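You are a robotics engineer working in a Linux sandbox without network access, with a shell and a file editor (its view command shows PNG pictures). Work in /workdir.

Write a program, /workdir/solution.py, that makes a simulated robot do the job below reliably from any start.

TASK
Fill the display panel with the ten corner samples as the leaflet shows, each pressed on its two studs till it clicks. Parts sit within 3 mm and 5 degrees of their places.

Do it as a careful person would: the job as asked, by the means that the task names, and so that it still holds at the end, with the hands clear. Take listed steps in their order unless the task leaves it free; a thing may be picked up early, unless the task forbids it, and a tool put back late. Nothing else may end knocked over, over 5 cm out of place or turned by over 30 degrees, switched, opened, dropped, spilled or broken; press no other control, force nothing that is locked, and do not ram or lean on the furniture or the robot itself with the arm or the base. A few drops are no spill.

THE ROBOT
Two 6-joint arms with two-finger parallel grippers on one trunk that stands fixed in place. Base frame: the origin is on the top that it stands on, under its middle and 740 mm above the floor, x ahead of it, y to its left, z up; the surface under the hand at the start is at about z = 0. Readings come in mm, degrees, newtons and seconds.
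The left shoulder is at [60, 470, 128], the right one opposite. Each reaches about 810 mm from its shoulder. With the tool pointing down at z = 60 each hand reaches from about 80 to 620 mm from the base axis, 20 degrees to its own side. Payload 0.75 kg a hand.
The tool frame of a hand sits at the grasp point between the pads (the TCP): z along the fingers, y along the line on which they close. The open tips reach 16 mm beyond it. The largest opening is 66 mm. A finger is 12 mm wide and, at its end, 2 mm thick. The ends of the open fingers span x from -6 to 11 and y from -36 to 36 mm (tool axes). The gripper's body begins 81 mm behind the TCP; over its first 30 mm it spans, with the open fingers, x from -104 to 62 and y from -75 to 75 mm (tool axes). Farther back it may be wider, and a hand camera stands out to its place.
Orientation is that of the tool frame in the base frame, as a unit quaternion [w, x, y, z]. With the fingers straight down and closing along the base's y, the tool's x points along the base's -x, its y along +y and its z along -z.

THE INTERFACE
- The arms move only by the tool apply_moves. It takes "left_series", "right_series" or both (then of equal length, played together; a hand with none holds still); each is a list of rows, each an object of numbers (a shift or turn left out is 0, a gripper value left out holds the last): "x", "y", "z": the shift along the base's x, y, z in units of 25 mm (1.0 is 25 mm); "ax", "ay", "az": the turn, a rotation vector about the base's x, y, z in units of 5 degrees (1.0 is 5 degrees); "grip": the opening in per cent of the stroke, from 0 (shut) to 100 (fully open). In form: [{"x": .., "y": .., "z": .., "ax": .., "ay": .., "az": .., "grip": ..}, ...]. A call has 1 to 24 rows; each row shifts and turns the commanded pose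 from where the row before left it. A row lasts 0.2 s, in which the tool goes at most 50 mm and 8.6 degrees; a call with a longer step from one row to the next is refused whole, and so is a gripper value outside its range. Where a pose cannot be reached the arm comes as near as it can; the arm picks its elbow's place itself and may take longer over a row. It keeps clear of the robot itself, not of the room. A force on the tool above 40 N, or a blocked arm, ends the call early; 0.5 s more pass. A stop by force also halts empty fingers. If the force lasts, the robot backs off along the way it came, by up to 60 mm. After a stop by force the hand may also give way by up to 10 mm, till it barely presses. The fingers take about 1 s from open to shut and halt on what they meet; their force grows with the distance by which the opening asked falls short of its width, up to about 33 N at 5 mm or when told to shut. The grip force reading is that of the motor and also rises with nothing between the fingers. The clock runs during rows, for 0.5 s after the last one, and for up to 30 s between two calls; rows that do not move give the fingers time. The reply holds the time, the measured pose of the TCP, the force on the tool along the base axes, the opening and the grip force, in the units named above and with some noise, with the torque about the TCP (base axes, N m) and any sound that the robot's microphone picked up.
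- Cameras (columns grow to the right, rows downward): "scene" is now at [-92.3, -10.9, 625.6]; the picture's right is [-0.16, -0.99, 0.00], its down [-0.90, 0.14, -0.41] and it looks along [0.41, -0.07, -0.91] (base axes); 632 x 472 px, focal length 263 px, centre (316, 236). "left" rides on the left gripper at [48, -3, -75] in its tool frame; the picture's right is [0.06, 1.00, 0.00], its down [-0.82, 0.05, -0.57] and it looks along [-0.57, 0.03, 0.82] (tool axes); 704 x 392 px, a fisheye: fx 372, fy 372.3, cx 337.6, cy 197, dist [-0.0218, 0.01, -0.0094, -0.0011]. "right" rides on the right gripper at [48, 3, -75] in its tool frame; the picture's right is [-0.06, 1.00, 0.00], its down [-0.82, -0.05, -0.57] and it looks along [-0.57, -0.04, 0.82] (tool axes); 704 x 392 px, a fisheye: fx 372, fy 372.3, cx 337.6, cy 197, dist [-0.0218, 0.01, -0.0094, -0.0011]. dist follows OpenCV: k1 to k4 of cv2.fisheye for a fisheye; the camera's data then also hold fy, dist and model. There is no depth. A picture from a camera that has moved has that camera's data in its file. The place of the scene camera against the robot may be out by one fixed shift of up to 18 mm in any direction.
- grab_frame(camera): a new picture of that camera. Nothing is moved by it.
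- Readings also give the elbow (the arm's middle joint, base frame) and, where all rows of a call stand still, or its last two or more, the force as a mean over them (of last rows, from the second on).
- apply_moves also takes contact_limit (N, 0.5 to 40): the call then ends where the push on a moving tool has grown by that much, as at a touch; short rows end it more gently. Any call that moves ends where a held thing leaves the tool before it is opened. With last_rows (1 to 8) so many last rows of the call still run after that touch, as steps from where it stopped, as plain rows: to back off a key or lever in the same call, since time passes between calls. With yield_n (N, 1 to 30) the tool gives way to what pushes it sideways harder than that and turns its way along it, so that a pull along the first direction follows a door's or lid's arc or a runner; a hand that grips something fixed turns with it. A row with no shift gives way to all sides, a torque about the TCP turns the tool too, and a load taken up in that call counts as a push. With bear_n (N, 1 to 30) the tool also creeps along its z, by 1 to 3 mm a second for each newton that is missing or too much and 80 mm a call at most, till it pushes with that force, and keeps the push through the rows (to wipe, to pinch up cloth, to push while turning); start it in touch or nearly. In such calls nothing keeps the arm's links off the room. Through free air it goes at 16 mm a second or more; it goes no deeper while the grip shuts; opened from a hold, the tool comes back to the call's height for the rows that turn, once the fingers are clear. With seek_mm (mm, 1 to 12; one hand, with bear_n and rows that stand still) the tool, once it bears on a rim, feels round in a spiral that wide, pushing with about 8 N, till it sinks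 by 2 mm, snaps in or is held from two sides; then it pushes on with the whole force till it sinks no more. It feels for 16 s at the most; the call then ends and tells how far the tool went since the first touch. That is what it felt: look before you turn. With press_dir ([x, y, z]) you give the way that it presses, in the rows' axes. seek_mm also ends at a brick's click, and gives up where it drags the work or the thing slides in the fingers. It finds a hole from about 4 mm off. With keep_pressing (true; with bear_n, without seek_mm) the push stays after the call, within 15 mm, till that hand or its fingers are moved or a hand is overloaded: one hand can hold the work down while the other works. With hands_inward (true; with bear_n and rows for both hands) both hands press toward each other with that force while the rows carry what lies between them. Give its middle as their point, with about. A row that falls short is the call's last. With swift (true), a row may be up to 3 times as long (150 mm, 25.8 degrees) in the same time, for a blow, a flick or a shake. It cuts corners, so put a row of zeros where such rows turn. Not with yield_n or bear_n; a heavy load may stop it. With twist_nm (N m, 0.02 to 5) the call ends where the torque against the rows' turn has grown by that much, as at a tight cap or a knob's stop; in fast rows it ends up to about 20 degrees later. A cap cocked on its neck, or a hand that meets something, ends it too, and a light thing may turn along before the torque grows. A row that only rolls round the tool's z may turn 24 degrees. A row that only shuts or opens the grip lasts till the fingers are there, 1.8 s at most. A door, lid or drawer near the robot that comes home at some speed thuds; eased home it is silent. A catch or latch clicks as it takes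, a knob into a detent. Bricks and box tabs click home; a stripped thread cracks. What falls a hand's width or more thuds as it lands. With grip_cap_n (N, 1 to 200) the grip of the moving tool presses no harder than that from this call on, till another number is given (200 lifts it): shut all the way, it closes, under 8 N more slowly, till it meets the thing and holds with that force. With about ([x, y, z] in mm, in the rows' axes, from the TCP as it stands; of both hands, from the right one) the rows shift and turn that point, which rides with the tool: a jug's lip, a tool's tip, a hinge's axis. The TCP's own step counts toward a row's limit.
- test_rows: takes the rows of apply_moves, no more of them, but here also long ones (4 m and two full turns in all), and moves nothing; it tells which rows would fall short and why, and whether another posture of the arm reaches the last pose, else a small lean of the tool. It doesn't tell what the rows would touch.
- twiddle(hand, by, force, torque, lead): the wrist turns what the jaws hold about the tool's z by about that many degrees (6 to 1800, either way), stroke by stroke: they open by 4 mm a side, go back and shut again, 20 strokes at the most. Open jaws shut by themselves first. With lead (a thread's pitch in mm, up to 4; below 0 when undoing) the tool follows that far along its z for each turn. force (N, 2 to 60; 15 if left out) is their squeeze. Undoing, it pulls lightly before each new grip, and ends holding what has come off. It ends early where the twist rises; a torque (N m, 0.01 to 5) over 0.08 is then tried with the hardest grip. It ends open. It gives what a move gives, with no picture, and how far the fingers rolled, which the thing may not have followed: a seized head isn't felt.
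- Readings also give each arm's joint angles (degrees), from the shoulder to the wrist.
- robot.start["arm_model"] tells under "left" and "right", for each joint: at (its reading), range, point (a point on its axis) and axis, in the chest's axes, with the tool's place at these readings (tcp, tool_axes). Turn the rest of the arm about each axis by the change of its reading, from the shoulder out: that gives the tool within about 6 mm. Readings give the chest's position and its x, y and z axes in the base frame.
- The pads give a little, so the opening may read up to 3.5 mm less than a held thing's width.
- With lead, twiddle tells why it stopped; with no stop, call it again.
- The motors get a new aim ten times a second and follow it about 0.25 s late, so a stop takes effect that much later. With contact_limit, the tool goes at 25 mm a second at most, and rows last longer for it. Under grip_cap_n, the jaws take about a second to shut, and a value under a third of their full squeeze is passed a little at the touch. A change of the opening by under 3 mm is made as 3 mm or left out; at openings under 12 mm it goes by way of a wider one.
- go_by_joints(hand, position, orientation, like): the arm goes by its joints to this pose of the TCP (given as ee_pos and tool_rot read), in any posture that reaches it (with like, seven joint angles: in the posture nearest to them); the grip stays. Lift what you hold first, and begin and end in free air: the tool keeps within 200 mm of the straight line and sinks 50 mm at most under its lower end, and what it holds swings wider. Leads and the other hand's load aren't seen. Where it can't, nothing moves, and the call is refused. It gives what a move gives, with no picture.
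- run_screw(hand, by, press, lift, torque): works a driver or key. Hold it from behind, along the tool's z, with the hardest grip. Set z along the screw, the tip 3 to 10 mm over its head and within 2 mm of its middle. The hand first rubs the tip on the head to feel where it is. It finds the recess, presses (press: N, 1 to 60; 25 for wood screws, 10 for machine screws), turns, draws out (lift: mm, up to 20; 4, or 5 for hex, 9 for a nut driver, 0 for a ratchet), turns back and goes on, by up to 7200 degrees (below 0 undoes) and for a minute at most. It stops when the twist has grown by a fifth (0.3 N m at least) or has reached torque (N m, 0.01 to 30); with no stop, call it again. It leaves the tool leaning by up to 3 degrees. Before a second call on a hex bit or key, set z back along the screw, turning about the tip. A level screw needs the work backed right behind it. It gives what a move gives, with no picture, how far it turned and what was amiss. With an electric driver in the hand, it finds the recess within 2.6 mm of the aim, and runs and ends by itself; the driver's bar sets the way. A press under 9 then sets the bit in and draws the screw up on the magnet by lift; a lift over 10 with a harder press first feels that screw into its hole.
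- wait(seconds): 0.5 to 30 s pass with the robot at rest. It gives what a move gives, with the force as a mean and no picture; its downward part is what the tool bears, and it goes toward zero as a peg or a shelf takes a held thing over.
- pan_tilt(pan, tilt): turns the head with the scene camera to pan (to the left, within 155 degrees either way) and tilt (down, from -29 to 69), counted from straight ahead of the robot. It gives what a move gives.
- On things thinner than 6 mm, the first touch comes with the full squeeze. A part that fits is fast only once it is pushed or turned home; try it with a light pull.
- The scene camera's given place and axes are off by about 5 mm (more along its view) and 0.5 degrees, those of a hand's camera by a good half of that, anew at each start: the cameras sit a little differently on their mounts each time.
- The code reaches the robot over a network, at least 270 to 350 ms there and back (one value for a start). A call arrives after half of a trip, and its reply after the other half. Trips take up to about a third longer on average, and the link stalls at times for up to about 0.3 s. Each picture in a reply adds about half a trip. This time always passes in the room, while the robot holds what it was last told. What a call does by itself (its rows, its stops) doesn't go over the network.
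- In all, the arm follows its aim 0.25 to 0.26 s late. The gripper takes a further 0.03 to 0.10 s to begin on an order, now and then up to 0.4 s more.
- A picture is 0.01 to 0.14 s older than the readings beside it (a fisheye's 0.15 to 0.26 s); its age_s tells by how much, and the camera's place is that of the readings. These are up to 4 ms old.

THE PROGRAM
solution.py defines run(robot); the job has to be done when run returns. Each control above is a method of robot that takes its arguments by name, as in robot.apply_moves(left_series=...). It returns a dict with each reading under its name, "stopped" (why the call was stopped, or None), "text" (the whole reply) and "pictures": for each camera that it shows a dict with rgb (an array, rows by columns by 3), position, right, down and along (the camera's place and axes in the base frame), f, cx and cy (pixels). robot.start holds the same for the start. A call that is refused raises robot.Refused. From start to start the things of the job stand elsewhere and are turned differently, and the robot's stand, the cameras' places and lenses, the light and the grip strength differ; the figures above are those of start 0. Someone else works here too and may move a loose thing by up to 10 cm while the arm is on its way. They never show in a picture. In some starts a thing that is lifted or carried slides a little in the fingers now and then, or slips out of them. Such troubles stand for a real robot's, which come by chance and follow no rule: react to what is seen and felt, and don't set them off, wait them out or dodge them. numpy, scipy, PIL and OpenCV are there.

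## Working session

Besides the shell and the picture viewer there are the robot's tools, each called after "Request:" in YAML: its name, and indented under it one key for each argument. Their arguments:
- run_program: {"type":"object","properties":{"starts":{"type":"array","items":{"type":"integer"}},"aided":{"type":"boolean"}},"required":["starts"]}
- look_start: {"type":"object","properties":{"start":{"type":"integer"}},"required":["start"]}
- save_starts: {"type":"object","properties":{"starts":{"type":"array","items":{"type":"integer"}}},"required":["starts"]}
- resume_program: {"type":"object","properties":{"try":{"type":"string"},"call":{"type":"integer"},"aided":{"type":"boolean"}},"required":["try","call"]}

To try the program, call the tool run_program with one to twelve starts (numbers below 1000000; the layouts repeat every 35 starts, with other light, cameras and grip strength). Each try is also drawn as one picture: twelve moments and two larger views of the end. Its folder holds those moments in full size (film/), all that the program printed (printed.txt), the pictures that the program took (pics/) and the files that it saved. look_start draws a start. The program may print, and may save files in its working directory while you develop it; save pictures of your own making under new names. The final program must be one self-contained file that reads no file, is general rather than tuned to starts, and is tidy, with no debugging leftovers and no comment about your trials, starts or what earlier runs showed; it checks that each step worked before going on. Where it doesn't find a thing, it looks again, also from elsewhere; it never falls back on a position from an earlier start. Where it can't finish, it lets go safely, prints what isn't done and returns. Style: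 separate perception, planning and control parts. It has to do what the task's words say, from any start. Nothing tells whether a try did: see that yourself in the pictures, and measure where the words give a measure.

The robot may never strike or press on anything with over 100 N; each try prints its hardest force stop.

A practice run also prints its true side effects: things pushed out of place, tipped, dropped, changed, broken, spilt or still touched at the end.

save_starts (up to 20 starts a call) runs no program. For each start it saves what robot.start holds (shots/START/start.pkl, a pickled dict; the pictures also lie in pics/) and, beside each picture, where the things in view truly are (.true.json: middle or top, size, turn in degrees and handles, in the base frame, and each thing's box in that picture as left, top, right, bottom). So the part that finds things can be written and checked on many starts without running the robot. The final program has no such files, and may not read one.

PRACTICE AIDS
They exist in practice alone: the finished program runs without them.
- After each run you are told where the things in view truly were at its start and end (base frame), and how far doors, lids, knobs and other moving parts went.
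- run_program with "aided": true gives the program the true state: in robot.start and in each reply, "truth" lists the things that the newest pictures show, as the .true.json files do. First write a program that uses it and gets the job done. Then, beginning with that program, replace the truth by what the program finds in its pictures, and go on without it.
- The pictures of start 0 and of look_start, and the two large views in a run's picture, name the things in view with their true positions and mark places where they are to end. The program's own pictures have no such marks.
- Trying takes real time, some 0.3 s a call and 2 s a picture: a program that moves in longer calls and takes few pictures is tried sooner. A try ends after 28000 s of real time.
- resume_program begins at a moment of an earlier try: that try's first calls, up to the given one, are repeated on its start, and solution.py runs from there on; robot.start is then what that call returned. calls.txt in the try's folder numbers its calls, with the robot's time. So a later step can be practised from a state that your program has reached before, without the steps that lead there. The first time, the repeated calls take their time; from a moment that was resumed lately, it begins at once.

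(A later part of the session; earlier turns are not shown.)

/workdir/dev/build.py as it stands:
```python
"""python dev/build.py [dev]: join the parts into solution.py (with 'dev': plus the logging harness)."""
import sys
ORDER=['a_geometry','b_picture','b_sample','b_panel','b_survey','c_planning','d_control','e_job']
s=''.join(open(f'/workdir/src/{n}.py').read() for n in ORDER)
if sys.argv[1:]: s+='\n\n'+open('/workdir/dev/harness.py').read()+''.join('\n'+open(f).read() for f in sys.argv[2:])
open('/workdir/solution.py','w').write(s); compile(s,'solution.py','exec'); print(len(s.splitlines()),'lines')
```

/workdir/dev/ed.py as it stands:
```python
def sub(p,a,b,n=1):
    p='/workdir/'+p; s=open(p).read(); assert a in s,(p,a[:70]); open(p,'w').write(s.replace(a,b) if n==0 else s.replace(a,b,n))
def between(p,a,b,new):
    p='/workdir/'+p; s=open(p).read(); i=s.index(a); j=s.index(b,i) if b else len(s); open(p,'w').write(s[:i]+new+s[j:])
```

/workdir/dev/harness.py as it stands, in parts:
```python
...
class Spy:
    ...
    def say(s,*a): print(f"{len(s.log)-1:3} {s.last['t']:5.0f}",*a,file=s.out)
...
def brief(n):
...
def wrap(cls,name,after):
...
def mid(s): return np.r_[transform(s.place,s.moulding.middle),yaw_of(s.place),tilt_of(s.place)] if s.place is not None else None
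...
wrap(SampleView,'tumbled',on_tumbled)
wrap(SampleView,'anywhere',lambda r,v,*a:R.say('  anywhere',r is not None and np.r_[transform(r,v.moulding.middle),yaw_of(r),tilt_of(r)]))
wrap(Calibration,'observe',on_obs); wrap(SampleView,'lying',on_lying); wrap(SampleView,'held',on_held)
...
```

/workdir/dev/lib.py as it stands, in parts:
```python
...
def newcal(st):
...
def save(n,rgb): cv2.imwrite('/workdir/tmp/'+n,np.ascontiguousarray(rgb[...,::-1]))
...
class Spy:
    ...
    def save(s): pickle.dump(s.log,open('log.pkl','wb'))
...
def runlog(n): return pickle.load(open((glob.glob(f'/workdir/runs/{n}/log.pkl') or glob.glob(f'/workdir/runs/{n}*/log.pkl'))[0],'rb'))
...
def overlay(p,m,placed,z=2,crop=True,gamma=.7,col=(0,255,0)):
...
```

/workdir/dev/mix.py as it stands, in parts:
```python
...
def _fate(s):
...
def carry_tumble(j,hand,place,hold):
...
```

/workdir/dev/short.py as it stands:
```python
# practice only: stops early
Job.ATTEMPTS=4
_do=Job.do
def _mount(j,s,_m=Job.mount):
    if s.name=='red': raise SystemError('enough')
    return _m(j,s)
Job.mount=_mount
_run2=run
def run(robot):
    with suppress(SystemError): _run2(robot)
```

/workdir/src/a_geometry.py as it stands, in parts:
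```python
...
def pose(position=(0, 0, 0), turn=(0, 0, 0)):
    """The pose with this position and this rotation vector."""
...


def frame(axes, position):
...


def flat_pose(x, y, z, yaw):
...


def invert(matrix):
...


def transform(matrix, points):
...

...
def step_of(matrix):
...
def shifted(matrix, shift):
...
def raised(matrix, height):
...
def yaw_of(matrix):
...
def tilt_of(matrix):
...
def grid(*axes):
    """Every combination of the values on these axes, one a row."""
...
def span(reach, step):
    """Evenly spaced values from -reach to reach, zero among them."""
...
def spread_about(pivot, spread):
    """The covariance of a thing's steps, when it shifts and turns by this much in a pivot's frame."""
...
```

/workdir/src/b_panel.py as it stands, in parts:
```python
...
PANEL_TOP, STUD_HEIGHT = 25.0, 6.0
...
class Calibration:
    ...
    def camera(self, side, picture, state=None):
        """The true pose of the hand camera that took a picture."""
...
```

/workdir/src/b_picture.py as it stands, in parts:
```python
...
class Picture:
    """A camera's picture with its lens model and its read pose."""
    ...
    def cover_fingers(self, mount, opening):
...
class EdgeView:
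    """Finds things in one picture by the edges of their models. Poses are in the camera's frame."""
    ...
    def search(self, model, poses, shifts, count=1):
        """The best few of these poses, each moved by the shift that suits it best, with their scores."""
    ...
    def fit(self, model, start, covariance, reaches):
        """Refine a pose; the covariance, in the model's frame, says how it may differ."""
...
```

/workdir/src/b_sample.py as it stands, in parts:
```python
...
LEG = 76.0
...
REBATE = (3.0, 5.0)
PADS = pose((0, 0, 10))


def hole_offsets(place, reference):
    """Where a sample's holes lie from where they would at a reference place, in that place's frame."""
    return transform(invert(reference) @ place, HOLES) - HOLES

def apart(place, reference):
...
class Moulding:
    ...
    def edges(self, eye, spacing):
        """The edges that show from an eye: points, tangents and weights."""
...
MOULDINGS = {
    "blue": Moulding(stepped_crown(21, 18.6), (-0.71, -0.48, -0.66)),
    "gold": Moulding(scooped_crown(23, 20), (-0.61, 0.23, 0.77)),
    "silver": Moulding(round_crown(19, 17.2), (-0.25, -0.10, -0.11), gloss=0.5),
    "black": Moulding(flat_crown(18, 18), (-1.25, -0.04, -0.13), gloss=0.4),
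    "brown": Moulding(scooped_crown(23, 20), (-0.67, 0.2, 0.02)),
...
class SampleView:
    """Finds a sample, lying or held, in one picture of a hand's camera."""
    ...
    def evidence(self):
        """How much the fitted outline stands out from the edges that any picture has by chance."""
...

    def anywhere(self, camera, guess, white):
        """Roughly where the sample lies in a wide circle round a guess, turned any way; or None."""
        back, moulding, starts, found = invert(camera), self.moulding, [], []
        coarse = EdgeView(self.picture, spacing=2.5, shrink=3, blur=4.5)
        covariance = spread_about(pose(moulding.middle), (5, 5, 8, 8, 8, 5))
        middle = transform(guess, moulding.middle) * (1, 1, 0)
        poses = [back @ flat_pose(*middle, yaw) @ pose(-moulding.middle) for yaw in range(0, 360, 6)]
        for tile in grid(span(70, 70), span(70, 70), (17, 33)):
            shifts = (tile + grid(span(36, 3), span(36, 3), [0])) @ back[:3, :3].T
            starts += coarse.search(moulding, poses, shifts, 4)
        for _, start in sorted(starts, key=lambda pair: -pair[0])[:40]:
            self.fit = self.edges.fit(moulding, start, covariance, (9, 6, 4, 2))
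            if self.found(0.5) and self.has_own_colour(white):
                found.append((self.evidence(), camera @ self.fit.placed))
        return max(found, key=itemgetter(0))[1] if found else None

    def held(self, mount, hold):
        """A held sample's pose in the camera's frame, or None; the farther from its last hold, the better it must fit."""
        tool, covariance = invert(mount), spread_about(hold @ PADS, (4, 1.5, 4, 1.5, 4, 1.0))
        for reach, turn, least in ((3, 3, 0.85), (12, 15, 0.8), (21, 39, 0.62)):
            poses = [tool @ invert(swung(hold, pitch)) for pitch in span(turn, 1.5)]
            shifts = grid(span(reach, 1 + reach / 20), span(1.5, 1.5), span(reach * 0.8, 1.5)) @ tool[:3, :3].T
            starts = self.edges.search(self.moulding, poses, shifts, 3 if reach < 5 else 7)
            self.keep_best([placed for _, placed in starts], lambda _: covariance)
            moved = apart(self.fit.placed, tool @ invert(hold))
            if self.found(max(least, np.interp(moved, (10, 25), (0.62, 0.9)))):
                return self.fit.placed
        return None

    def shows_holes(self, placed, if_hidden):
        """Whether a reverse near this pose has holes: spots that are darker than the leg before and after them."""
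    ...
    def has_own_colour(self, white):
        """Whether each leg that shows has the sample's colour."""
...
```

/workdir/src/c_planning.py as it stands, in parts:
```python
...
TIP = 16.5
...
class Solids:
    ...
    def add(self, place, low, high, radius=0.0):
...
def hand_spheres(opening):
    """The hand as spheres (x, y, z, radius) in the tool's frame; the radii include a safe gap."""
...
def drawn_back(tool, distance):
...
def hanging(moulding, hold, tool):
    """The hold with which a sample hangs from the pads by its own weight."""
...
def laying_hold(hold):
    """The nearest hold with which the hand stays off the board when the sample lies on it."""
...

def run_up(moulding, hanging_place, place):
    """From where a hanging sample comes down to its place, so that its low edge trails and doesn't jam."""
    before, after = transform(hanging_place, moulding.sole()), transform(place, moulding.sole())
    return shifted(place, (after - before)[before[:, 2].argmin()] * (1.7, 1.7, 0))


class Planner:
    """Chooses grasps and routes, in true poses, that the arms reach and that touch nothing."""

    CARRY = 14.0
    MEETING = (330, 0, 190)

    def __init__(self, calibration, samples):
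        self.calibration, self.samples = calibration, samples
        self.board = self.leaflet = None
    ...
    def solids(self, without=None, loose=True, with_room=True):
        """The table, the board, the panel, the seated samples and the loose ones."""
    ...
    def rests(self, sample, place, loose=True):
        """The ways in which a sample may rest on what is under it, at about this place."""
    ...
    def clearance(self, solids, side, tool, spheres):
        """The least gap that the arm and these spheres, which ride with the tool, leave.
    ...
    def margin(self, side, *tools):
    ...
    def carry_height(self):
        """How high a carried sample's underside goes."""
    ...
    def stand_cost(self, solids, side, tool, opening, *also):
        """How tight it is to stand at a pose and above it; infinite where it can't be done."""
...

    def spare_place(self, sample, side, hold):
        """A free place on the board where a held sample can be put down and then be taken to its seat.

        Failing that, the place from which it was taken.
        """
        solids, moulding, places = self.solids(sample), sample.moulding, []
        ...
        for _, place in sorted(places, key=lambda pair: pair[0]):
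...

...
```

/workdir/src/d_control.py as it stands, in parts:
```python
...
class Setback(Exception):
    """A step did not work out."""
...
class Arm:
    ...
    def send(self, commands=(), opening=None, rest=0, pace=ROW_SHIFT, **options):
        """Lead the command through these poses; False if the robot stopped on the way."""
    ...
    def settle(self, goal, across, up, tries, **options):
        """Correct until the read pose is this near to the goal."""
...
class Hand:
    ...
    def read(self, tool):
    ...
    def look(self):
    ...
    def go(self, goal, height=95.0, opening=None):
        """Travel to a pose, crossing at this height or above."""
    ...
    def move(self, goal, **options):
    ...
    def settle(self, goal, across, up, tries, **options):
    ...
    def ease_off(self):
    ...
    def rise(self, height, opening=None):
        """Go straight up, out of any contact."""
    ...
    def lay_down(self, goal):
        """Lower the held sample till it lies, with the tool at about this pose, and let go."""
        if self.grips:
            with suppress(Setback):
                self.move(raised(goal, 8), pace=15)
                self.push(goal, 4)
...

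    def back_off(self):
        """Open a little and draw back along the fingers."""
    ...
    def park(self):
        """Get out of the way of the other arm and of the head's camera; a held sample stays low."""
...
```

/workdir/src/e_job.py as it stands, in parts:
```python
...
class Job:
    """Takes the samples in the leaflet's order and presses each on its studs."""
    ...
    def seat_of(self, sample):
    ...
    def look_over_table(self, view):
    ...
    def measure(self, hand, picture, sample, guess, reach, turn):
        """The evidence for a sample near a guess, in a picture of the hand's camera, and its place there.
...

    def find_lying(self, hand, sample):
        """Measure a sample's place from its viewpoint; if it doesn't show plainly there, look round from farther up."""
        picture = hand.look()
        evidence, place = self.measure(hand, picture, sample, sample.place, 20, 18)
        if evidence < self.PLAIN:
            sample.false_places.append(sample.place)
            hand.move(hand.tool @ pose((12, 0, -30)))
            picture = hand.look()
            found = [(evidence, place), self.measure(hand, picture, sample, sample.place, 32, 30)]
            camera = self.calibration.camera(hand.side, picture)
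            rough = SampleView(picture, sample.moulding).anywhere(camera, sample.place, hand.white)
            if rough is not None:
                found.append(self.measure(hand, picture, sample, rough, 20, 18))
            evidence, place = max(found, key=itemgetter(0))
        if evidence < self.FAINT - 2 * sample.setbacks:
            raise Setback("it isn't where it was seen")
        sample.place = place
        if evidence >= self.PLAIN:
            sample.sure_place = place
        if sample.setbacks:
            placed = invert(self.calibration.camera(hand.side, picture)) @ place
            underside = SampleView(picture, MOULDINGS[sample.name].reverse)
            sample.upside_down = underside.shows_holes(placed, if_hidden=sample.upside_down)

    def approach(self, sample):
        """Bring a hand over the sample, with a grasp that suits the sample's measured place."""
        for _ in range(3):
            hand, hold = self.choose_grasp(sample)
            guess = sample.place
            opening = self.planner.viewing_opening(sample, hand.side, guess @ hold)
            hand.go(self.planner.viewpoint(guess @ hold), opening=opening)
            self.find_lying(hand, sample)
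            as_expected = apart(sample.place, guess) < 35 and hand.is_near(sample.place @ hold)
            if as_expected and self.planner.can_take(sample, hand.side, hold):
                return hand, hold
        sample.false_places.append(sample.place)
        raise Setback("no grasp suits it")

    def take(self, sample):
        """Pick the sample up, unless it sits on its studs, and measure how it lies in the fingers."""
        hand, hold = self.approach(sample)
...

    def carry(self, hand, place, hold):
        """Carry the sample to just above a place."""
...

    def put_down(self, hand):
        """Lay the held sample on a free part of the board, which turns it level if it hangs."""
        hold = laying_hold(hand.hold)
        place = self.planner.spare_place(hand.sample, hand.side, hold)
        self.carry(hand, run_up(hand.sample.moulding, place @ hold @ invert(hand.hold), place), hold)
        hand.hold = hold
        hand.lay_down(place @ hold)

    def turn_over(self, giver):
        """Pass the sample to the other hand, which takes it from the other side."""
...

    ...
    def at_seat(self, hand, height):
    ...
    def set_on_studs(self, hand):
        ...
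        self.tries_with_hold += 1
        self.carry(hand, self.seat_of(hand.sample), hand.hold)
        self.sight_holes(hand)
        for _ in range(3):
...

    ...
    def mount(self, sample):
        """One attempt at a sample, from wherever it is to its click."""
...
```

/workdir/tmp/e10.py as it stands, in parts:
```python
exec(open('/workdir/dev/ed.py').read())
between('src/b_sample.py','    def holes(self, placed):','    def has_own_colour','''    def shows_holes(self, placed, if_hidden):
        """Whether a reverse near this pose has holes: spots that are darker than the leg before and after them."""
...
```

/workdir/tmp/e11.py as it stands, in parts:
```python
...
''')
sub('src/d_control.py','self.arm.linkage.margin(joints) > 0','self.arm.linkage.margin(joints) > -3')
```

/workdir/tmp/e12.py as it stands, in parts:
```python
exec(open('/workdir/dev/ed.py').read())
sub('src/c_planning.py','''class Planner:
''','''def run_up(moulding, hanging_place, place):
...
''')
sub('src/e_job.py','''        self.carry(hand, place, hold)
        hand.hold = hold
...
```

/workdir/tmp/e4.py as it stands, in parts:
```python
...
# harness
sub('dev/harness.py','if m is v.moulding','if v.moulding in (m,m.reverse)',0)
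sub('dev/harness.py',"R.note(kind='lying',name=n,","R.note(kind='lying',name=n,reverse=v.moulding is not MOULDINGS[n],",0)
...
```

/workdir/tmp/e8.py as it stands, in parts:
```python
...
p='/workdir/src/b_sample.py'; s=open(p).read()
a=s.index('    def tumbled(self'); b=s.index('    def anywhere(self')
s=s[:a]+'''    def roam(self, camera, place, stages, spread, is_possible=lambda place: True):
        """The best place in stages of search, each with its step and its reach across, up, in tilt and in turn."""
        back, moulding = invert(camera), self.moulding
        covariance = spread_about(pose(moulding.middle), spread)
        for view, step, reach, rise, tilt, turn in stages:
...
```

```bash
cd /workdir && python - <<'E'
import sys; sys.path.insert(0,'dev')
from ed import *
between('src/b_sample.py','    def anywhere(','    def held(','''    def anywhere(self, camera, guess, white, stances):
        """The evidence for the sample in a wide circle round a guess, turned any way, and roughly its place there."""
        back, moulding, starts, found = invert(camera), self.moulding, [], [(-np.inf, None)]
        coarse = EdgeView(self.picture, spacing=2.5, shrink=3, blur=4.5)
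        covariance = spread_about(pose(moulding.middle), (5, 5, 8, 8, 8, 5))
        middle = transform(guess, moulding.middle) * (1, 1, 0)
        for stance, heights in stances:
            stance = pose(turn=stance) @ pose(-moulding.middle)
            poses = [back @ flat_pose(*middle, yaw) @ stance for yaw in range(0, 360, 6)]
            for tile in grid(span(70, 70), span(70, 70), heights):
                shifts = (tile + grid(span(36, 3), span(36, 3), [0])) @ back[:3, :3].T
                starts += coarse.search(moulding, poses, shifts, 4)
        for _, start in sorted(starts, key=lambda pair: -pair[0])[:40]:
            self.fit = self.edges.fit(moulding, start, covariance, (9, 6, 4, 2))
            if self.found(0.5) and self.has_own_colour(white):
                found.append((self.evidence(), camera @ self.fit.placed))
        return max(found, key=itemgetter(0))

''')
sub('src/b_sample.py','''PADS = pose((0, 0, 10))
''','''PADS = pose((0, 0, 10))

# A sample's stances: how it is turned from lying flat, and the heights at which its middle is looked for.
FLAT = [((0, 0, 0), (17, 33))]
ON_EDGE = [((90, 0, 0), (32, 46)), ((0, -90, 0), (32, 46))]
''')
E
cat > tmp/h2.py <<'E'
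exec(open('dev/lib.py').read())
L=runlog('038_start1029'); S0=runlog('037_start1029')[0][2]
ims=[]
for i in (18,20,24):
    n,k,r=L[i]; s=k['snap']; c=newcal(S0); c.state=s['state']; p=Picture(r['pictures']['left']); p.cover_fingers(c.mount('left'),66); cam=c.camera('left',p); m=MOULDINGS['brown']
    guess=flat_pose(300,199,10,150)@pose(-m.middle)
    for st in (FLAT,ON_EDGE):
        t=time.time(); e,q=SampleView(p,m).anywhere(cam,guess,s['hands']['left'][2],st); print(i,len(st),round(e,1),q is not None and (transform(q,m.middle),round(tilt_of(q))),round(time.time()-t))
        if q is not None: ims.append(overlay(p,m,invert(cam)@q))
save('a.png',tile(ims,3))
E
python tmp/h2.py
```

```text
18 1 -19.4 (array([326.98,  99.87,  23.48]), 9) 5
18 2 58.9 (array([277.98, 215.74,  37.04]), 90) 10
20 1 -2.3 (array([259.78, 217.32,  16.8 ]), 5) 4
20 2 73.1 (array([277.89, 215.81,  36.61]), 90) 10
24 1 48.4 (array([241.31, 215.45,  20.75]), 1) 6
24 2 25.6 (array([257.76, 186.22,  31.39]), 82) 11
```

View /workdir/tmp/a.png

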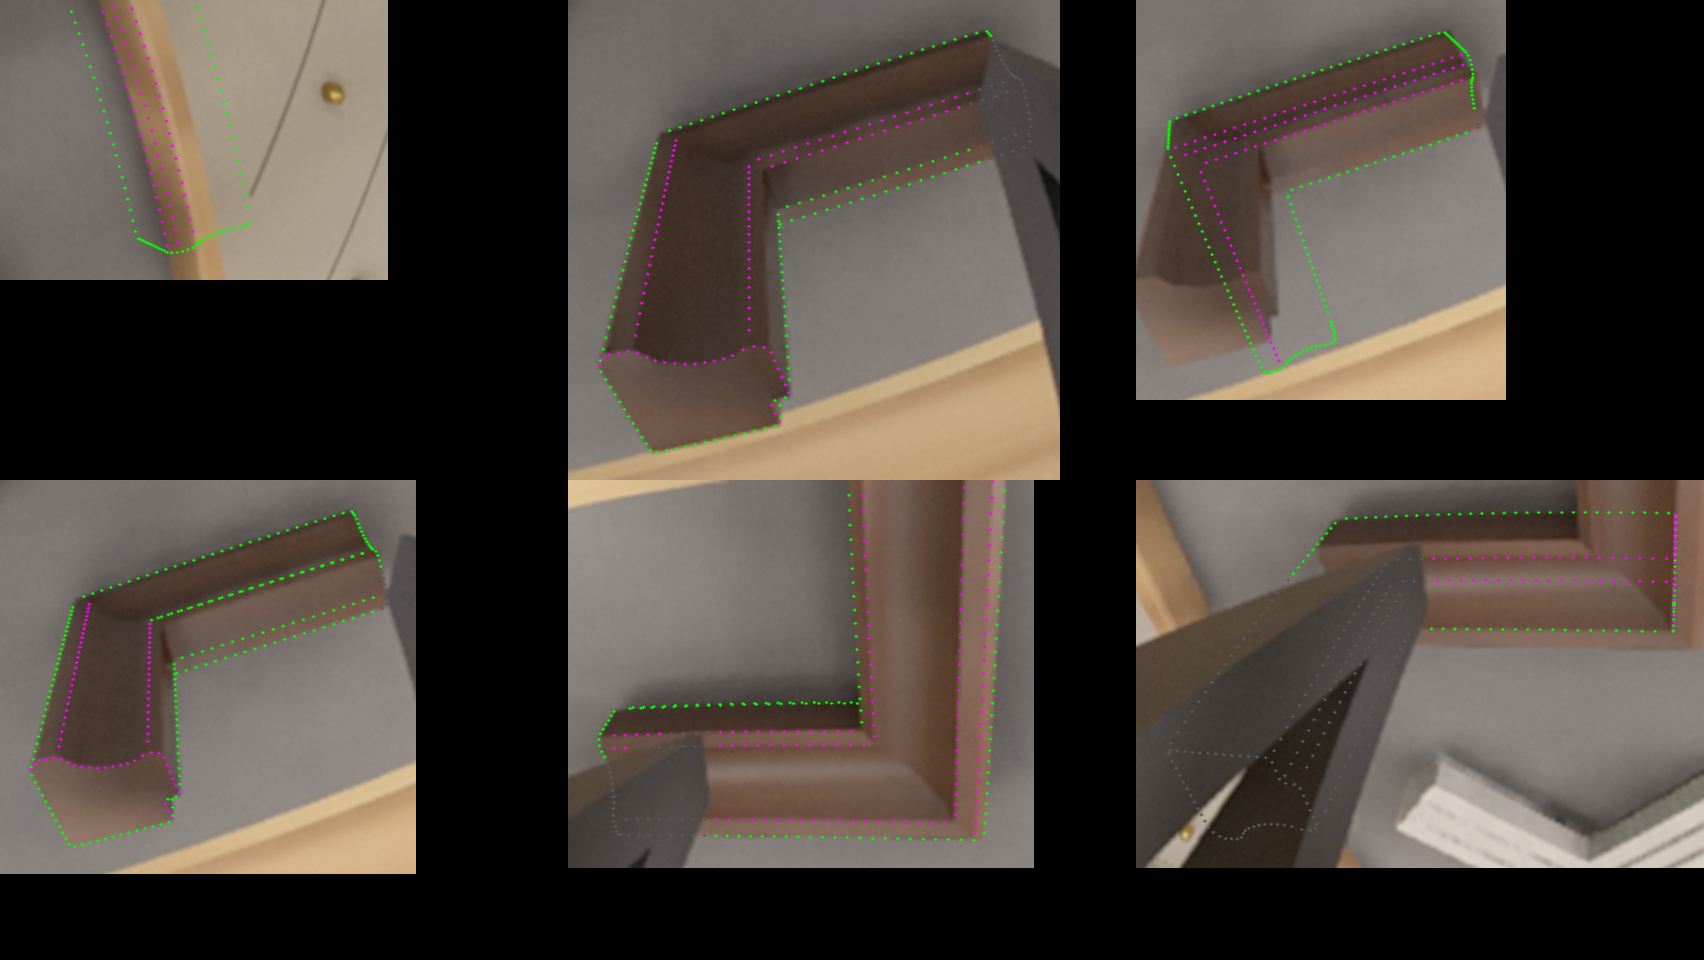

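```bash
cd /workdir && python - <<'E'
import sys; sys.path.insert(0,'dev')
from ed import *
between('src/c_planning.py','def run_up(','class Planner','''def tipped(standing):
    """How a sample that stands on edge lies once it has tipped over onto its underside."""
    return standing @ pose(turn=(-90, 0, 0) if standing[2, 1] > standing[2, 0] else (0, 90, 0))


''')
sub('src/c_planning.py','''    def spare_place(self''','''    def tipping_stroke(self, sample, standing, side, tool):
        """The stroke with which shut fingers, turned like this tool, tip a sample that stands on edge; or None."""
        moulding = sample.moulding
        end = np.array([LEG - 14, moulding.width / 2, moulding.height / 2])
        post = max(transform(standing, np.array([end, end[[1, 0, 2]]])), key=itemgetter(2))
        tool = drawn_back(frame(tool[:3, :3], post), TIP)
        first, last = (shifted(tool, way * standing[:3, 2] * (1, 1, 0)) for way in (36, -25))
        return (first, last) if np.isfinite(self.stand_cost(self.solids(sample), side, first, 0, last)) else None

    def spare_place(self''')
between('src/e_job.py','    def find_lying(','    def approach(','''    def find_lying(self, hand, sample):
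        """Measure a sample's place from its viewpoint; if it doesn't show plainly there, look round from farther up."""
        picture = hand.look()
        evidence, place = self.measure(hand, picture, sample, sample.place, 20, 18)
        if evidence < self.PLAIN:
            sample.false_places.append(sample.place)
            hand.move(hand.tool @ pose((12, 0, -30)))
            picture = hand.look()
            evidence, place = self.look_round(hand, picture, sample, (evidence, place))
        if evidence < self.FAINT - 2 * sample.setbacks:
            raise Setback("it isn't where it was seen")
        sample.place = place
        if evidence >= self.PLAIN:
            sample.sure_place = place
        if sample.setbacks:
            placed = invert(self.calibration.camera(hand.side, picture)) @ place
            underside = SampleView(picture, MOULDINGS[sample.name].reverse)
            sample.upside_down = underside.shows_holes(placed, if_hidden=sample.upside_down)

    def look_round(self, hand, picture, sample, best):
        """The best evidence and place after a search of the whole picture; a sample on edge is tipped over."""
        camera, found = self.calibration.camera(hand.side, picture), [best]
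        found.append(self.measure(hand, picture, sample, sample.place, 32, 30))
        _, rough = SampleView(picture, sample.moulding).anywhere(camera, sample.place, hand.white, FLAT)
        if rough is not None:
            found.append(self.measure(hand, picture, sample, rough, 20, 18))
        best = max(found, key=itemgetter(0))
        if sample.setbacks:
            view = SampleView(picture, MOULDINGS[sample.name])
            evidence, standing = view.anywhere(camera, sample.place, hand.white, ON_EDGE)
            if evidence > max(best[0], self.PLAIN):
                self.tip_over(hand, sample, standing)
                raise Setback("it stood on edge")
        return best

    def tip_over(self, hand, sample, standing):
        sample.upside_down, sample.false_places = False, []
        sample.place = sample.sure_place = self.planner.rests(sample, tipped(standing))[0]
        stroke = self.planner.tipping_stroke(sample, standing, hand.side, hand.tool)
        if stroke:
            hand.go(stroke[0], height=stroke[0][2, 3] + 45, opening=0)
            hand.move(stroke[1], contact_limit=hand.TOUCH)

''')
between('src/e_job.py','    def carry(','    def turn_over(','''    def put_down(self, hand):
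        """Lay the held sample on a free part of the board, coming from so high that it may hang."""
        hold = laying_hold(hand.hold)
        tool = self.planner.spare_place(hand.sample, hand.side, hold) @ hold
        hand.go(raised(tool, 70), height=tool[2, 3] + 70)
        hand.hold = hold
        hand.lay_down(tool)

''')
sub('src/e_job.py','''        self.carry(hand, self.seat_of(hand.sample), hand.hold)
''','''        over = self.at_seat(hand, self.planner.carry_height() - PANEL_TOP)
        hand.go(over, height=over[2, 3])
''')
sub('src/d_control.py','''        """Lower the held sample till it lies, with the tool at about this pose, and let go."""''','''        """Lower the held sample till it lies, with the tool at about this pose, or till it touches, and let go."""''')
sub('src/d_control.py','''self.move(raised(goal, 8), pace=15)''','''self.move(raised(goal, 8), pace=15, contact_limit=self.TOUCH)''')
sub('dev/harness.py','''wrap(SampleView,'anywhere',lambda r,v,*a:R.say('  anywhere',r is not None and np.r_[transform(r,v.moulding.middle),yaw_of(r),tilt_of(r)]))''','''wrap(SampleView,'anywhere',lambda r,v,*a:R.say('  anywhere',len(a[3]),round(r[0],1),r[1] is not None and np.r_[transform(r[1],v.moulding.middle),yaw_of(r[1]),tilt_of(r[1])]))
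wrap(Job,'tip_over',lambda r,j,h,s,q:R.say('  TIPPED',s.name,mid(s),h.arm.width))''')
E
grep -n "carry" src/*.py dev/*.py | cut -c1-150; cat dev/mix.py; awk 'length>120' src/*.py
```

```text
src/c_planning.py:274:    def carry_height(self):
src/d_control.py:331:            height = max(self.planner.carry_height() + self.tool[2, 3] - lowest, 190 * np.hypot(*self.tool[:2, 2]))
src/e_job.py:343:        over = self.at_seat(hand, self.planner.carry_height() - PANEL_TOP)
dev/drop.py:1:# practice only: lets samples go in mid-carry, to exercise the recovery
dev/drop.py:2:_carry=Job.carry
dev/drop.py:4:def carry_drop(j,hand,place,hold):
dev/drop.py:6:    if s.name in _dropped or rng.random()>DROP_SHARE or apart(place,j.seat_of(s))>5: return _carry(j,hand,place,hold)
dev/drop.py:8:    over=raised(place,j.planner.carry_height()-place[2,3])@hand.hold; arm=hand.arm
dev/drop.py:20:    _carry(j,hand,place,hold)
dev/drop.py:21:Job.carry=carry_drop
dev/mix.py:2:_done=set(); _get=Job.get_hold; _carry=Job.carry
dev/mix.py:16:def carry_tumble(j,hand,place,hold):
dev/mix.py:18:    if _fate(s)!='tumble' or apart(place,j.seat_of(s))>5: return _carry(j,hand,place,hold)
dev/mix.py:29:    else: return _carry(j,hand,place,hold)
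dev/mix.py:34:Job.get_hold=get_flip; Job.carry=carry_tumble
dev/swing.py:1:# practice only: shakes a lightly held sample before its carry, so that it swings in the fingers
dev/swing.py:2:_done=set(); _carry=Job.carry
dev/swing.py:3:def carry_swing(j,hand,place,hold):
dev/swing.py:5:    if s.name in _done or apart(place,j.seat_of(s))>5 or s.name not in SWING_NAMES: return _carry(j,hand,place,hold)
dev/swing.py:13:    _carry(j,hand,place,hold)
dev/swing.py:14:Job.carry=carry_swing
# practice only: flips some samples unbeknown to the program, and lets others fall while tilted
_done=set(); _get=Job.get_hold; _carry=Job.carry
def _rng(s): return np.random.default_rng([int(abs(R.start['left_ee_pos'][0]*1000+R.start['right_ee_pos'][2]*10)),len(s.name),s.row,SEED])
def _fate(s):
    u=_rng(s).random()
    return None if s.name in _done else 'flip' if u<FLIP_SHARE else 'tumble' if u<FLIP_SHARE+TUMBLE_SHARE else None
def get_flip(j,s):
    if _fate(s)!='flip': return _get(j,s)
    if not s.held:
        if s.place is None: j.survey(s)
        j.take(s)
    if not s.upside_down: j.turn_over(j.holder())
    j.put_down(j.holder()); _done.add(s.name); R.say('  FLIPPED',s.name,brief(s.name))
    s.upside_down=False
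    raise Setback('staged')
def carry_tumble(j,hand,place,hold):
    s=hand.sample
    if _fate(s)!='tumble' or apart(place,j.seat_of(s))>5: return _carry(j,hand,place,hold)
    _done.add(s.name); rng=_rng(s); rng.random(); m=s.moulding; P=j.planner
    here=hand.tool@invert(hold); a=transform(here,m.middle); b=transform(place,m.middle)
    leg=grid((0,LEG),(0,m.width),(0,m.height)); pts=np.r_[leg,leg[:,[1,0,2]]]
    for _ in range(200):
        at=a+(b-a)*rng.uniform(0,.75); sign=np.sign(step_of(invert(hold)@hanging(m,hold,hand.tool))[4])
        base=flat_pose(*at[:2],100,yaw_of(here)+rng.uniform(-40,40))@pose(-m.middle)
        tool=base@hold@PADS@pose(turn=(0,-sign*rng.uniform(45,80),0))@invert(PADS)
        q=transform(tool@invert(hold),pts); ground=P.solids(s,with_room=False).heights(q).max()
        tool=raised(tool,ground+rng.uniform(12,35)-q[:,2].min())
        if P.margin(hand.side,tool)>8 and P.clearance(P.solids(s),hand.side,tool,laden_spheres(m,hold))>2: break
    else: return _carry(j,hand,place,hold)
    hand.go(tool,height=150)
    hand.arm.send(opening=50); hand.arm.send(opening=0,rest=3); R.say('  DROPPED',s.name,'w',hand.arm.width)
    hand.forget_sample(); hand.rise(60); hand.go(frame(DOWN[:3,:3],(*hand.tool[:2,3],150)),150); hand.look(); R.say('  FELL',s.name,brief(s.name))
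    raise Setback('staged')
Job.get_hold=get_flip; Job.carry=carry_tumble
FLIP_SHARE,TUMBLE_SHARE,SEED=0.12,0.18,0
        """A held sample's pose in the camera's frame, or None; the farther from its last hold, the better it must fit."""
```

```bash
cd /workdir && python - <<'E'
import sys; sys.path.insert(0,'dev')
from ed import *
sub('src/b_sample.py','''"""A held sample's pose in the camera's frame, or None; the farther from its last hold, the better it must fit."""''','''"""A held sample's pose in the camera's frame, or None; far from its last hold, it has to fit better."""''')
sub('dev/mix.py','_carry=Job.carry','_set=Job.set_on_studs')
sub('dev/mix.py','''def carry_tumble(j,hand,place,hold):
    s=hand.sample
    if _fate(s)!='tumble' or apart(place,j.seat_of(s))>5: return _carry(j,hand,place,hold)''','''def carry_tumble(j,hand):
    s=hand.sample; place,hold=j.seat_of(s),hand.hold
    if _fate(s)!='tumble': return _set(j,hand)''')
sub('dev/mix.py','else: return _carry(j,hand,place,hold)','else: return _set(j,hand)')
sub('dev/mix.py','Job.carry=carry_tumble','Job.set_on_studs=carry_tumble')
E
cat > dev/stand.py <<'E'
# practice only: stands some samples on edge unbeknown to the program
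_done=set(); _set=Job.set_on_studs
def _rng(s): return np.random.default_rng([int(abs(R.start['left_ee_pos'][0]*1000+R.start['right_ee_pos'][2]*10)),len(s.name),s.row,SEED])
def stand(j,hand):
    s=hand.sample; rng=_rng(s)
    if s.name in _done or rng.random()>STAND_SHARE: return _set(j,hand)
    _done.add(s.name); m=s.moulding; P=j.planner; hold=hand.hold; solids=P.solids(s)
    here=hand.tool@invert(hold); a=transform(here,m.middle); b=transform(j.seat_of(s),m.middle)
    leg=grid((0,LEG),(0,m.width),(0,m.height)); pts=np.r_[leg,leg[:,[1,0,2]]]; sign=np.sign(step_of(invert(hold)@hanging(m,hold,hand.tool))[4])
    for _ in range(600):
        at=a+(b-a)*rng.uniform(0,.75)+np.r_[rng.uniform(-40,40,2),0]
        base=flat_pose(*at[:2],100,yaw_of(here)+rng.uniform(-120,120))@pose(-m.middle)
        tool=base@hold@PADS@pose(turn=(0,-sign*rng.uniform(80,88),0))@invert(PADS)
        q=transform(tool@invert(hold),pts); hs=P.solids(s,with_room=False).heights(q)
        if np.ptp(hs)>2: continue
        tool=raised(tool,hs.max()+2-q[:,2].min())
        if P.margin(hand.side,tool,raised(tool,60))>8 and P.clearance(solids,hand.side,tool,hand_spheres(45))>-.5: break
    else: R.say('  cannot stand',s.name); return _set(j,hand)
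    hand.go(raised(tool,40),height=150); hand.settle(raised(tool,12),3,2,3)
    with suppress(Setback): hand.move(raised(tool,-3),pace=5,contact_limit=8)
    hand.ease_off(); hand.arm.send(opening=40); hand.back_off()
    hand.sample.held,hand.sample=False,None; s.place=s.sure_place=P.rests(s,base)[0]
    hand.rise(90); hand.park(); j.look_over_table(j.head_view); R.say('  STOOD',s.name,brief(s.name))
    raise Setback('staged')
Job.set_on_studs=stand
STAND_SHARE,SEED=0.45,0
_holds=holds
def holds(m): return [(h,c+3*bool(h[:2,0].sum()>0)-5*(max(h[:2,3])>m.width+26)) for h,c in _holds(m)]
E
python dev/build.py dev dev/resume.py
```

```text
2374 lines
```

Request:
resume_program:
  try: "037_start1029"
  call: 156
  aided: true

```text
start 1029: the program ran to its end; ended at 486 s after 65 calls; force stops 0; side effects: none; picture: runs/039_start1029/film.png
truly, at the start (base frame, mm): gold corner sample middle [423.0, 365.0, 19.0], turned 2.0 degrees; black corner sample middle [464.0, 210.0, 18.0], turned -89.0 degrees; red corner sample middle [358.0, -240.0, 18.0], turned -77.0 degrees; white corner sample middle [358.0, 210.0, 18.0], turned -91.0 degrees; green corner sample middle [254.0, -240.0, 18.0], turned -92.0 degrees; blue corner sample middle [308.0, -430.0, 19.0], turned 95.0 degrees; silver corner sample middle [482.0, -406.0, 18.0], turned 3.0 degrees; brown corner sample middle [252.0, 210.0, 19.0], turned -94.0 degrees; pink corner sample middle [205.0, 403.0, 18.0], turned -21.0 degrees; orange corner sample middle [463.0, -240.0, 18.0], turned -76.0 degrees; display panel middle [357.0, -15.0, 20.0], turned -90.0 degrees; sample job board middle [357.0, -15.0, 5.0], turned -90.0 degrees; leaflet middle [647.0, -1.0, 133.0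], turned -90.0 degrees
truly, at the end (base frame, mm): gold corner sample middle [449.0, 50.0, 35.0], turned -90.0 degrees; black corner sample middle [401.0, 50.0, 34.0], turned -90.0 degrees; red corner sample middle [359.0, -240.0, 18.0], turned -77.0 degrees; white corner sample middle [358.0, 210.0, 18.0], turned -91.0 degrees; green corner sample middle [254.0, -240.0, 18.0], turned -92.0 degrees; blue corner sample middle [450.0, -78.0, 35.0], turned -90.0 degrees; silver corner sample middle [401.0, -78.0, 34.0], turned -90.0 degrees; brown corner sample middle [350.0, -79.0, 35.0], turned -91.0 degrees; pink corner sample middle [205.0, 403.0, 18.0], turned -21.0 degrees; orange corner sample middle [463.0, -240.0, 18.0], turned -76.0 degrees; display panel middle [357.0, -15.0, 20.0], turned -90.0 degrees; sample job board middle [357.0, -15.0, 5.0], turned -90.0 degrees; yellow shirt middle [424.0, 509.0, 36.0], its own corners (two of the hem, then the upper outer ends) [[319.0, 494.0, 6.0], [407.0, 469.0, 6.0], [493.0, 448.0, 12.0], [353.0, 565.0, 5.0]], the middle of its top edge [525.0, 559.0, 12.0], 21% lying open; shirt tray middle [422.0, 505.0, 45.0], turned -90.0 degrees; leaflet middle [647.0, -1.0, 133.0], turned -90.0 degrees
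brown: it isn't seen in the fingers.
```

```bash
cd /workdir && cut -c1-230 runs/039_start1029/trace.txt; python dev/build.py dev dev/stand.py dev/short.py
```

```text
  2   308   held False 0.36 60 slid [ 0.3  1.4  1.7 -0.5 15.3  0. ]
  2   308 SETBACK in sight_holes it isn't seen in the fingers
  7   320   BEFORE LAY ([250.0, 226.0, 47.0], -142.0, 107, [-15.0, 110.0]) tool [272.4 224.8  97.5] 48 goal [272.2 227.4  26.3]
  8   323    ! apply_moves stopped in row 4 (left hand): the force on the tool changed by as much as was asked; the commanded pose now li  
 12   329   forces [[1.0, -0.0, 1.0], [-0.0, 1.0, 1.0], [2.0, -2.0, 1.0], [0.0, -0.0, -1.0], [-1.0, -1.0, -3.0]]
 13   329   LAID ([269.0, 214.0, 19.0], -170.0, 180, [9.0, 29.0])
 13   329   put down
 14   329 == brown left at [292.2 196.6  19.  150.1   0. ] hold [40.9 11.5 22.3] lean 10 flipped False 
 17   339   lying brown False 0.29 87 moved [-13.3   3.5   6.9   0.2  12.3  -5.1] z,tilt [15.9 12.3] ([269.0, 214.0, 19.0], -170.0, 180, [9.0, 29.0])
 17   339   tumbled brown False 0.43 91 at [302.5 186.1  20.8 145.2   4.2] ([269.0, 214.0, 19.0], -170.0, 180, [9.0, 29.0])
 17   339   lying brown False 0.48 88 moved [ 4.9  1.7 -0.4 -2.3  0.9 -5. ] z,tilt [8.6 2.5] ([269.0, 214.0, 19.0], -170.0, 180, [9.0, 29.0])
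 17   339   tumbled brown False 0.53 104 at [302.7 186.7  20.7 145.1   1.9] ([269.0, 214.0, 19.0], -170.0, 180, [9.0, 29.0])
 17   339   evidence brown -inf
 19   352   lying brown False 0.32 77 moved [ 4.9  2.1  3.7 -0.7 -0.2 -4.9] z,tilt [12.7  0.7] ([269.0, 214.0, 19.0], -170.0, 180, [9.0, 29.0])
 19   352   tumbled brown False 0.36 71 at [323.7 209.1  10.9 134.2   1.2] ([269.0, 214.0, 19.0], -170.0, 180, [9.0, 29.0])
 19   352   lying brown False 0.45 87 moved [ 3.6  2.5  1.6  0.4  0.4 -5.1] z,tilt [10.6  0.6] ([269.0, 214.0, 19.0], -170.0, 180, [9.0, 29.0])
 19   352   tumbled brown False 0.51 101 at [303.5 185.8  21.5 145.2   1.5] ([269.0, 214.0, 19.0], -170.0, 180, [9.0, 29.0])
 19   352   evidence brown -inf
 19   352   anywhere 1 16.8 [ 267.8  210.4   20.5 -124.9    6.4]
 19   352   lying brown True 0.66 167 moved [ 0.   2.2  1.3 -6.6 -0.  -0. ] z,tilt [12.   0.2] ([269.0, 214.0, 19.0], -170.0, 180, [9.0, 29.0])
 19   352   tumbled brown True 0.68 169 at [ 269.7  209.2   22.3 -124.9    0.8] ([269.0, 214.0, 19.0], -170.0, 180, [9.0, 29.0])
 19   352   lying brown True 0.92 239 moved [ 0.2  1.9 -0.5 -6.7 -0.3  0.1] z,tilt [10.2  0.3] ([269.0, 214.0, 19.0], -170.0, 180, [9.0, 29.0])
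 19   352   anywhere 2 0.9 [321.2 122.   38.   86.   79.9]
 19   352   HOLES True 0.91
 20   352 == brown left at [ 269.3  209.1   20.2 -124.8    0.3] hold [44.9 11.5 22.3] lean 10 flipped True UPSIDE
 23   393   lying brown True 1.0 182 moved [-0.   0.2  0.2  0.3  0.  -0.1] z,tilt [10.4  0.1] ([269.0, 214.0, 19.0], -170.0, 180, [9.0, 29.0])
 23   393   lying brown True 0.58 151 moved [ 1.8  0.3  2.9  0.5  2.1 -0.2] z,tilt [13.1  2. ] ([269.0, 214.0, 19.0], -170.0, 180, [9.0, 29.0])
 23   393   tumbled brown True 0.66 171 at [ 269.6  209.2   20.8 -124.9    3.3] ([269.0, 214.0, 19.0], -170.0, 180, [9.0, 29.0])
 23   393   HOLES True 1.0
 29   408   took gap [41.5 11.7  5.3] w 22.3
 29   408   meeting left [ -49.6   10.6  119.7 -126.5   43.8    3.3] right [ 41.3  21.1 110.3 122.6  60.  -85.9] [38.  11.5 21.5] 0
 35   423   offered [-5.2 -0.7 -2.7  0.6  0.5 -0.4]
 38   427   offered [ 0.7  0.7  0.  -0.5  0.  -0. ]
 44   439   turned over brown ([332.0, 4.0, 177.0], -180.0, 91, [137.0, 217.0]) gap [37.5 11.8  5.6] w 22.3
 46   445   holes [-1.7 -1.  27.  -1.8 -1.1 27.7] (259, 0.88) F [4.8 6.7 0. ]
 48   448   holes [-1.7  0.4 14.3 -1.7  0.3 14.4] (213, 0.93) F [3.9 6.3 0.5]
 53   454   holes [-0.6  0.6  4.2 -0.7  0.5  4.3] (198, 0.95) F [1.  0.9 5.2]
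 54   473   seek F [-2.7  0.6  9.7] False
 55   473   holes [-0.8 -0.4  1.6  0.1  0.4  1.7] (188, 0.92) F [-2.7  0.6  9.7]
 60   480    ! apply_moves  snap 
 60   480   press right in grip True [ 1.8  3.5 26.9] w 22.0
 64   485   done brown [355.3 -17.   -0. ] ([350.0, -79.0, 35.0], -91.0, 0, [25.0, 45.0]) ([357.0, -15.0, 20.0], -90.0, 0, [9.0, 31.0]) real 284
2386 lines
```

Request:
run_program:
  starts: [1,2,3,4]
  aided: true

```text
start 1: the program ran to its end; ended at 523 s after 263 calls; force stops 0; side effects: none; picture: runs/040_start1/film.png
truly, at the start (base frame, mm): gold corner sample middle [476.0, 343.0, 19.0], turned -24.0 degrees; black corner sample middle [464.0, 210.0, 18.0], turned -89.0 degrees; red corner sample middle [358.0, -240.0, 18.0], turned -77.0 degrees; white corner sample middle [358.0, 210.0, 18.0], turned -91.0 degrees; green corner sample middle [191.0, -245.0, 18.0], turned -117.0 degrees; blue corner sample middle [285.0, -420.0, 19.0], turned -102.0 degrees; silver corner sample middle [495.0, -398.0, 18.0], turned -43.0 degrees; brown corner sample middle [252.0, 210.0, 19.0], turned -94.0 degrees; pink corner sample middle [269.0, 360.0, 18.0], turned 160.0 degrees; orange corner sample middle [463.0, -240.0, 18.0], turned -76.0 degrees; display panel middle [357.0, -15.0, 20.0], turned -90.0 degrees; sample job board middle [357.0, -15.0, 5.0], turned -90.0 degrees; leaflet middle [645.0, 3.0, 133.0], turned -88.0 degrees
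truly, at the end (base frame, mm): gold corner sample middle [449.0, 50.0, 35.0], turned -90.0 degrees; black corner sample middle [400.0, 50.0, 34.0], turned -90.0 degrees; red corner sample middle [358.0, -240.0, 18.0], turned -77.0 degrees; white corner sample middle [358.0, 210.0, 18.0], turned -91.0 degrees; green corner sample middle [125.0, -222.0, 9.0], turned -131.0 degrees; blue corner sample middle [450.0, -78.0, 35.0], turned -90.0 degrees; silver corner sample middle [400.0, -78.0, 34.0], turned -90.0 degrees; brown corner sample middle [349.0, -78.0, 35.0], turned -90.0 degrees; pink corner sample middle [269.0, 360.0, 18.0], turned 160.0 degrees; orange corner sample middle [463.0, -240.0, 18.0], turned -76.0 degrees; display panel middle [356.0, -14.0, 20.0], turned -90.0 degrees; sample job board middle [357.0, -15.0, 5.0], turned -90.0 degrees; leaflet middle [645.0, 3.0, 133.0], turned -88.0 degrees
The blue sample: staged.
The blue sample: it stood on edge.
The gold sample: staged.

start 2: the program ran to its end; ended at 584 s after 246 calls; force stops 0; side effects: none; picture: runs/040_start2/film.png
truly, at the start (base frame, mm): gold corner sample middle [456.0, 320.0, 19.0], turned 2.0 degrees; black corner sample middle [464.0, 210.0, 18.0], turned -89.0 degrees; red corner sample middle [358.0, -240.0, 18.0], turned -77.0 degrees; white corner sample middle [358.0, 210.0, 18.0], turned -91.0 degrees; green corner sample middle [202.0, -239.0, 18.0], turned -166.0 degrees; blue corner sample middle [245.0, -387.0, 19.0], turned -140.0 degrees; silver corner sample middle [501.0, -400.0, 18.0], turned 168.0 degrees; brown corner sample middle [252.0, 210.0, 19.0], turned -94.0 degrees; pink corner sample middle [212.0, 381.0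, 18.0], turned 90.0 degrees; orange corner sample middle [476.0, -282.0, 18.0], turned 173.0 degrees; display panel middle [357.0, -15.0, 20.0], turned -90.0 degrees; sample job board middle [357.0, -15.0, 5.0], turned -90.0 degrees; leaflet middle [647.0, -1.0, 133.0], turned -90.0 degrees; yellow shirt middle [424.0, 509.0, 36.0], its own corners (two of the hem, then the upper outer ends) [[319.0, 494.0, 6.0], [407.0, 469.0, 6.0], [493.0, 448.0, 12.0], [353.0, 565.0, 5.0]], the middle of its top edge [525.0, 559.0, 12.0], 21% lying open; shirt tray middle [422.0, 505.0, 45.0], turned -90.0 degrees
truly, at the end (base frame, mm): gold corner sample middle [449.0, 50.0, 35.0], turned -90.0 degrees; black corner sample middle [400.0, 50.0, 34.0], turned -90.0 degrees; red corner sample middle [358.0, -239.0, 18.0], turned -77.0 degrees; white corner sample middle [357.0, 210.0, 18.0], turned -91.0 degrees; green corner sample middle [202.0, -239.0, 18.0], turned -166.0 degrees; blue corner sample middle [449.0, -78.0, 35.0], turned -90.0 degrees; silver corner sample middle [400.0, -78.0, 34.0], turned -90.0 degrees; brown corner sample middle [349.0, -78.0, 35.0], turned -90.0 degrees; pink corner sample middle [212.0, 381.0, 18.0], turned 90.0 degrees; orange corner sample middle [476.0, -282.0, 18.0], turned 173.0 degrees; display panel middle [356.0, -14.0, 20.0], turned -90.0 degrees; sample job board middle [357.0, -15.0, 5.0], turned -90.0 degrees; yellow shirt middle [424.0, 509.0, 36.0], its own corners (two of the hem, then the upper outer ends) [[319.0, 494.0, 6.0], [407.0, 469.0, 6.0], [493.0, 448.0, 12.0], [353.0, 565.0, 5.0]], the middle of its top edge [525.0, 559.0, 12.0], 21% lying open; shirt tray middle [422.0, 505.0, 45.0], turned -90.0 degrees;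 leaflet middle [647.0, -1.0, 133.0], turned -90.0 degrees
The silver sample: staged.
The silver sample: the fingers missed it.
The brown sample: staged.
The brown sample: it stood on edge.

start 3: the program ran to its end; ended at 470 s after 216 calls; force stops 0; side effects: none; picture: runs/040_start3/film.png
truly, at the start (base frame, mm): gold corner sample middle [438.0, 362.0, 19.0], turned -166.0 degrees; black corner sample middle [464.0, 210.0, 18.0], turned -89.0 degrees; red corner sample middle [358.0, -240.0, 18.0], turned -77.0 degrees; white corner sample middle [358.0, 210.0, 18.0], turned -91.0 degrees; green corner sample middle [224.0, -223.0, 18.0], turned 100.0 degrees; blue corner sample middle [243.0, -379.0, 19.0], turned -11.0 degrees; silver corner sample middle [445.0, -451.0, 17.0], turned 50.0 degrees; brown corner sample middle [224.0, 202.0, 19.0], turned 103.0 degrees; pink corner sample middle [246.0, 341.0, 18.0], turned 65.0 degrees; orange corner sample middle [463.0, -240.0, 18.0], turned -76.0 degrees; display panel middle [357.0, -15.0, 20.0], turned -90.0 degrees; sample job board middle [357.0, -15.0, 5.0], turned -90.0 degrees; leaflet middle [641.0, -29.0, 133.0], turned -91.0 degrees
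truly, at the end (base frame, mm): gold corner sample middle [449.0, 50.0, 35.0], turned -90.0 degrees; black corner sample middle [401.0, 50.0, 34.0], turned -90.0 degrees; red corner sample middle [359.0, -239.0, 18.0], turned -77.0 degrees; white corner sample middle [358.0, 210.0, 18.0], turned -91.0 degrees; green corner sample middle [224.0, -223.0, 18.0], turned 100.0 degrees; blue corner sample middle [450.0, -78.0, 35.0], turned -90.0 degrees; silver corner sample middle [400.0, -78.0, 34.0], turned -90.0 degrees; brown corner sample middle [349.0, -78.0, 35.0], turned -90.0 degrees; pink corner sample middle [246.0, 341.0, 18.0], turned 65.0 degrees; orange corner sample middle [463.0, -239.0, 18.0], turned -76.0 degrees; display panel middle [357.0, -14.0, 20.0], turned -90.0 degrees; sample job board middle [357.0, -15.0, 5.0], turned -90.0 degrees; yellow shirt middle [424.0, 509.0, 36.0], its own corners (two of the hem, then the upper outer ends) [[319.0, 494.0, 6.0], [407.0, 469.0, 6.0], [493.0, 448.0, 12.0], [353.0, 565.0, 5.0]], the middle of its top edge [525.0, 559.0, 12.0], 21% lying open; shirt tray middle [422.0, 505.0, 45.0], turned -90.0 degrees; leaflet middle [641.0, -29.0, 133.0], turned -91.0 degrees
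The blue sample: staged.
The blue sample: it stood on edge.

start 4: the program ran to its end; ended at 394 s after 207 calls; force stops 0; side effects: none; picture: runs/040_start4/film.png
truly, at the start (base frame, mm): gold corner sample middle [469.0, 355.0, 19.0], turned 15.0 degrees; black corner sample middle [464.0, 210.0, 18.0], turned -89.0 degrees; red corner sample middle [358.0, -240.0, 18.0], turned -77.0 degrees; white corner sample middle [358.0, 210.0, 18.0], turned -91.0 degrees; green corner sample middle [197.0, -232.0, 18.0], turned 34.0 degrees; blue corner sample middle [196.0, -368.0, 19.0], turned 77.0 degrees; silver corner sample middle [435.0, -449.0, 17.0], turned -119.0 degrees; brown corner sample middle [172.0, 195.0, 17.0], turned -14.0 degrees; pink corner sample middle [217.0, 372.0, 18.0], turned -95.0 degrees; orange corner sample middle [521.0, -312.0, 17.0], turned -163.0 degrees; display panel middle [357.0, -15.0, 20.0], turned -90.0 degrees; sample job board middle [357.0, -15.0, 5.0], turned -90.0 degrees; leaflet middle [639.0, -4.0, 133.0], turned -91.0 degrees
truly, at the end (base frame, mm): gold corner sample middle [449.0, 49.0, 35.0], turned -90.0 degrees; black corner sample middle [401.0, 49.0, 34.0], turned -90.0 degrees; red corner sample middle [358.0, -240.0, 18.0], turned -77.0 degrees; white corner sample middle [358.0, 210.0, 18.0], turned -91.0 degrees; green corner sample middle [197.0, -232.0, 18.0], turned 34.0 degrees; blue corner sample middle [450.0, -79.0, 35.0], turned -90.0 degrees; silver corner sample middle [400.0, -79.0, 34.0], turned -90.0 degrees; brown corner sample middle [349.0, -79.0, 35.0], turned -90.0 degrees; pink corner sample middle [217.0, 372.0, 18.0], turned -95.0 degrees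; orange corner sample middle [521.0, -312.0, 17.0], turned -162.0 degrees; display panel middle [357.0, -15.0, 20.0], turned -90.0 degrees; sample job board middle [357.0, -15.0, 5.0], turned -90.0 degrees; yellow shirt middle [424.0, 509.0, 36.0], its own corners (two of the hem, then the upper outer ends) [[319.0, 494.0, 6.0], [408.0, 469.0, 6.0], [493.0, 448.0, 12.0], [353.0, 565.0, 5.0]], the middle of its top edge [525.0, 559.0, 12.0], 21% lying open; shirt tray middle [422.0, 505.0, 45.0], turned -90.0 degrees; leaflet middle [639.0, -4.0, 133.0], turned -91.0 degrees
The silver sample: it isn't where it was seen.
The brown sample: staged.
```

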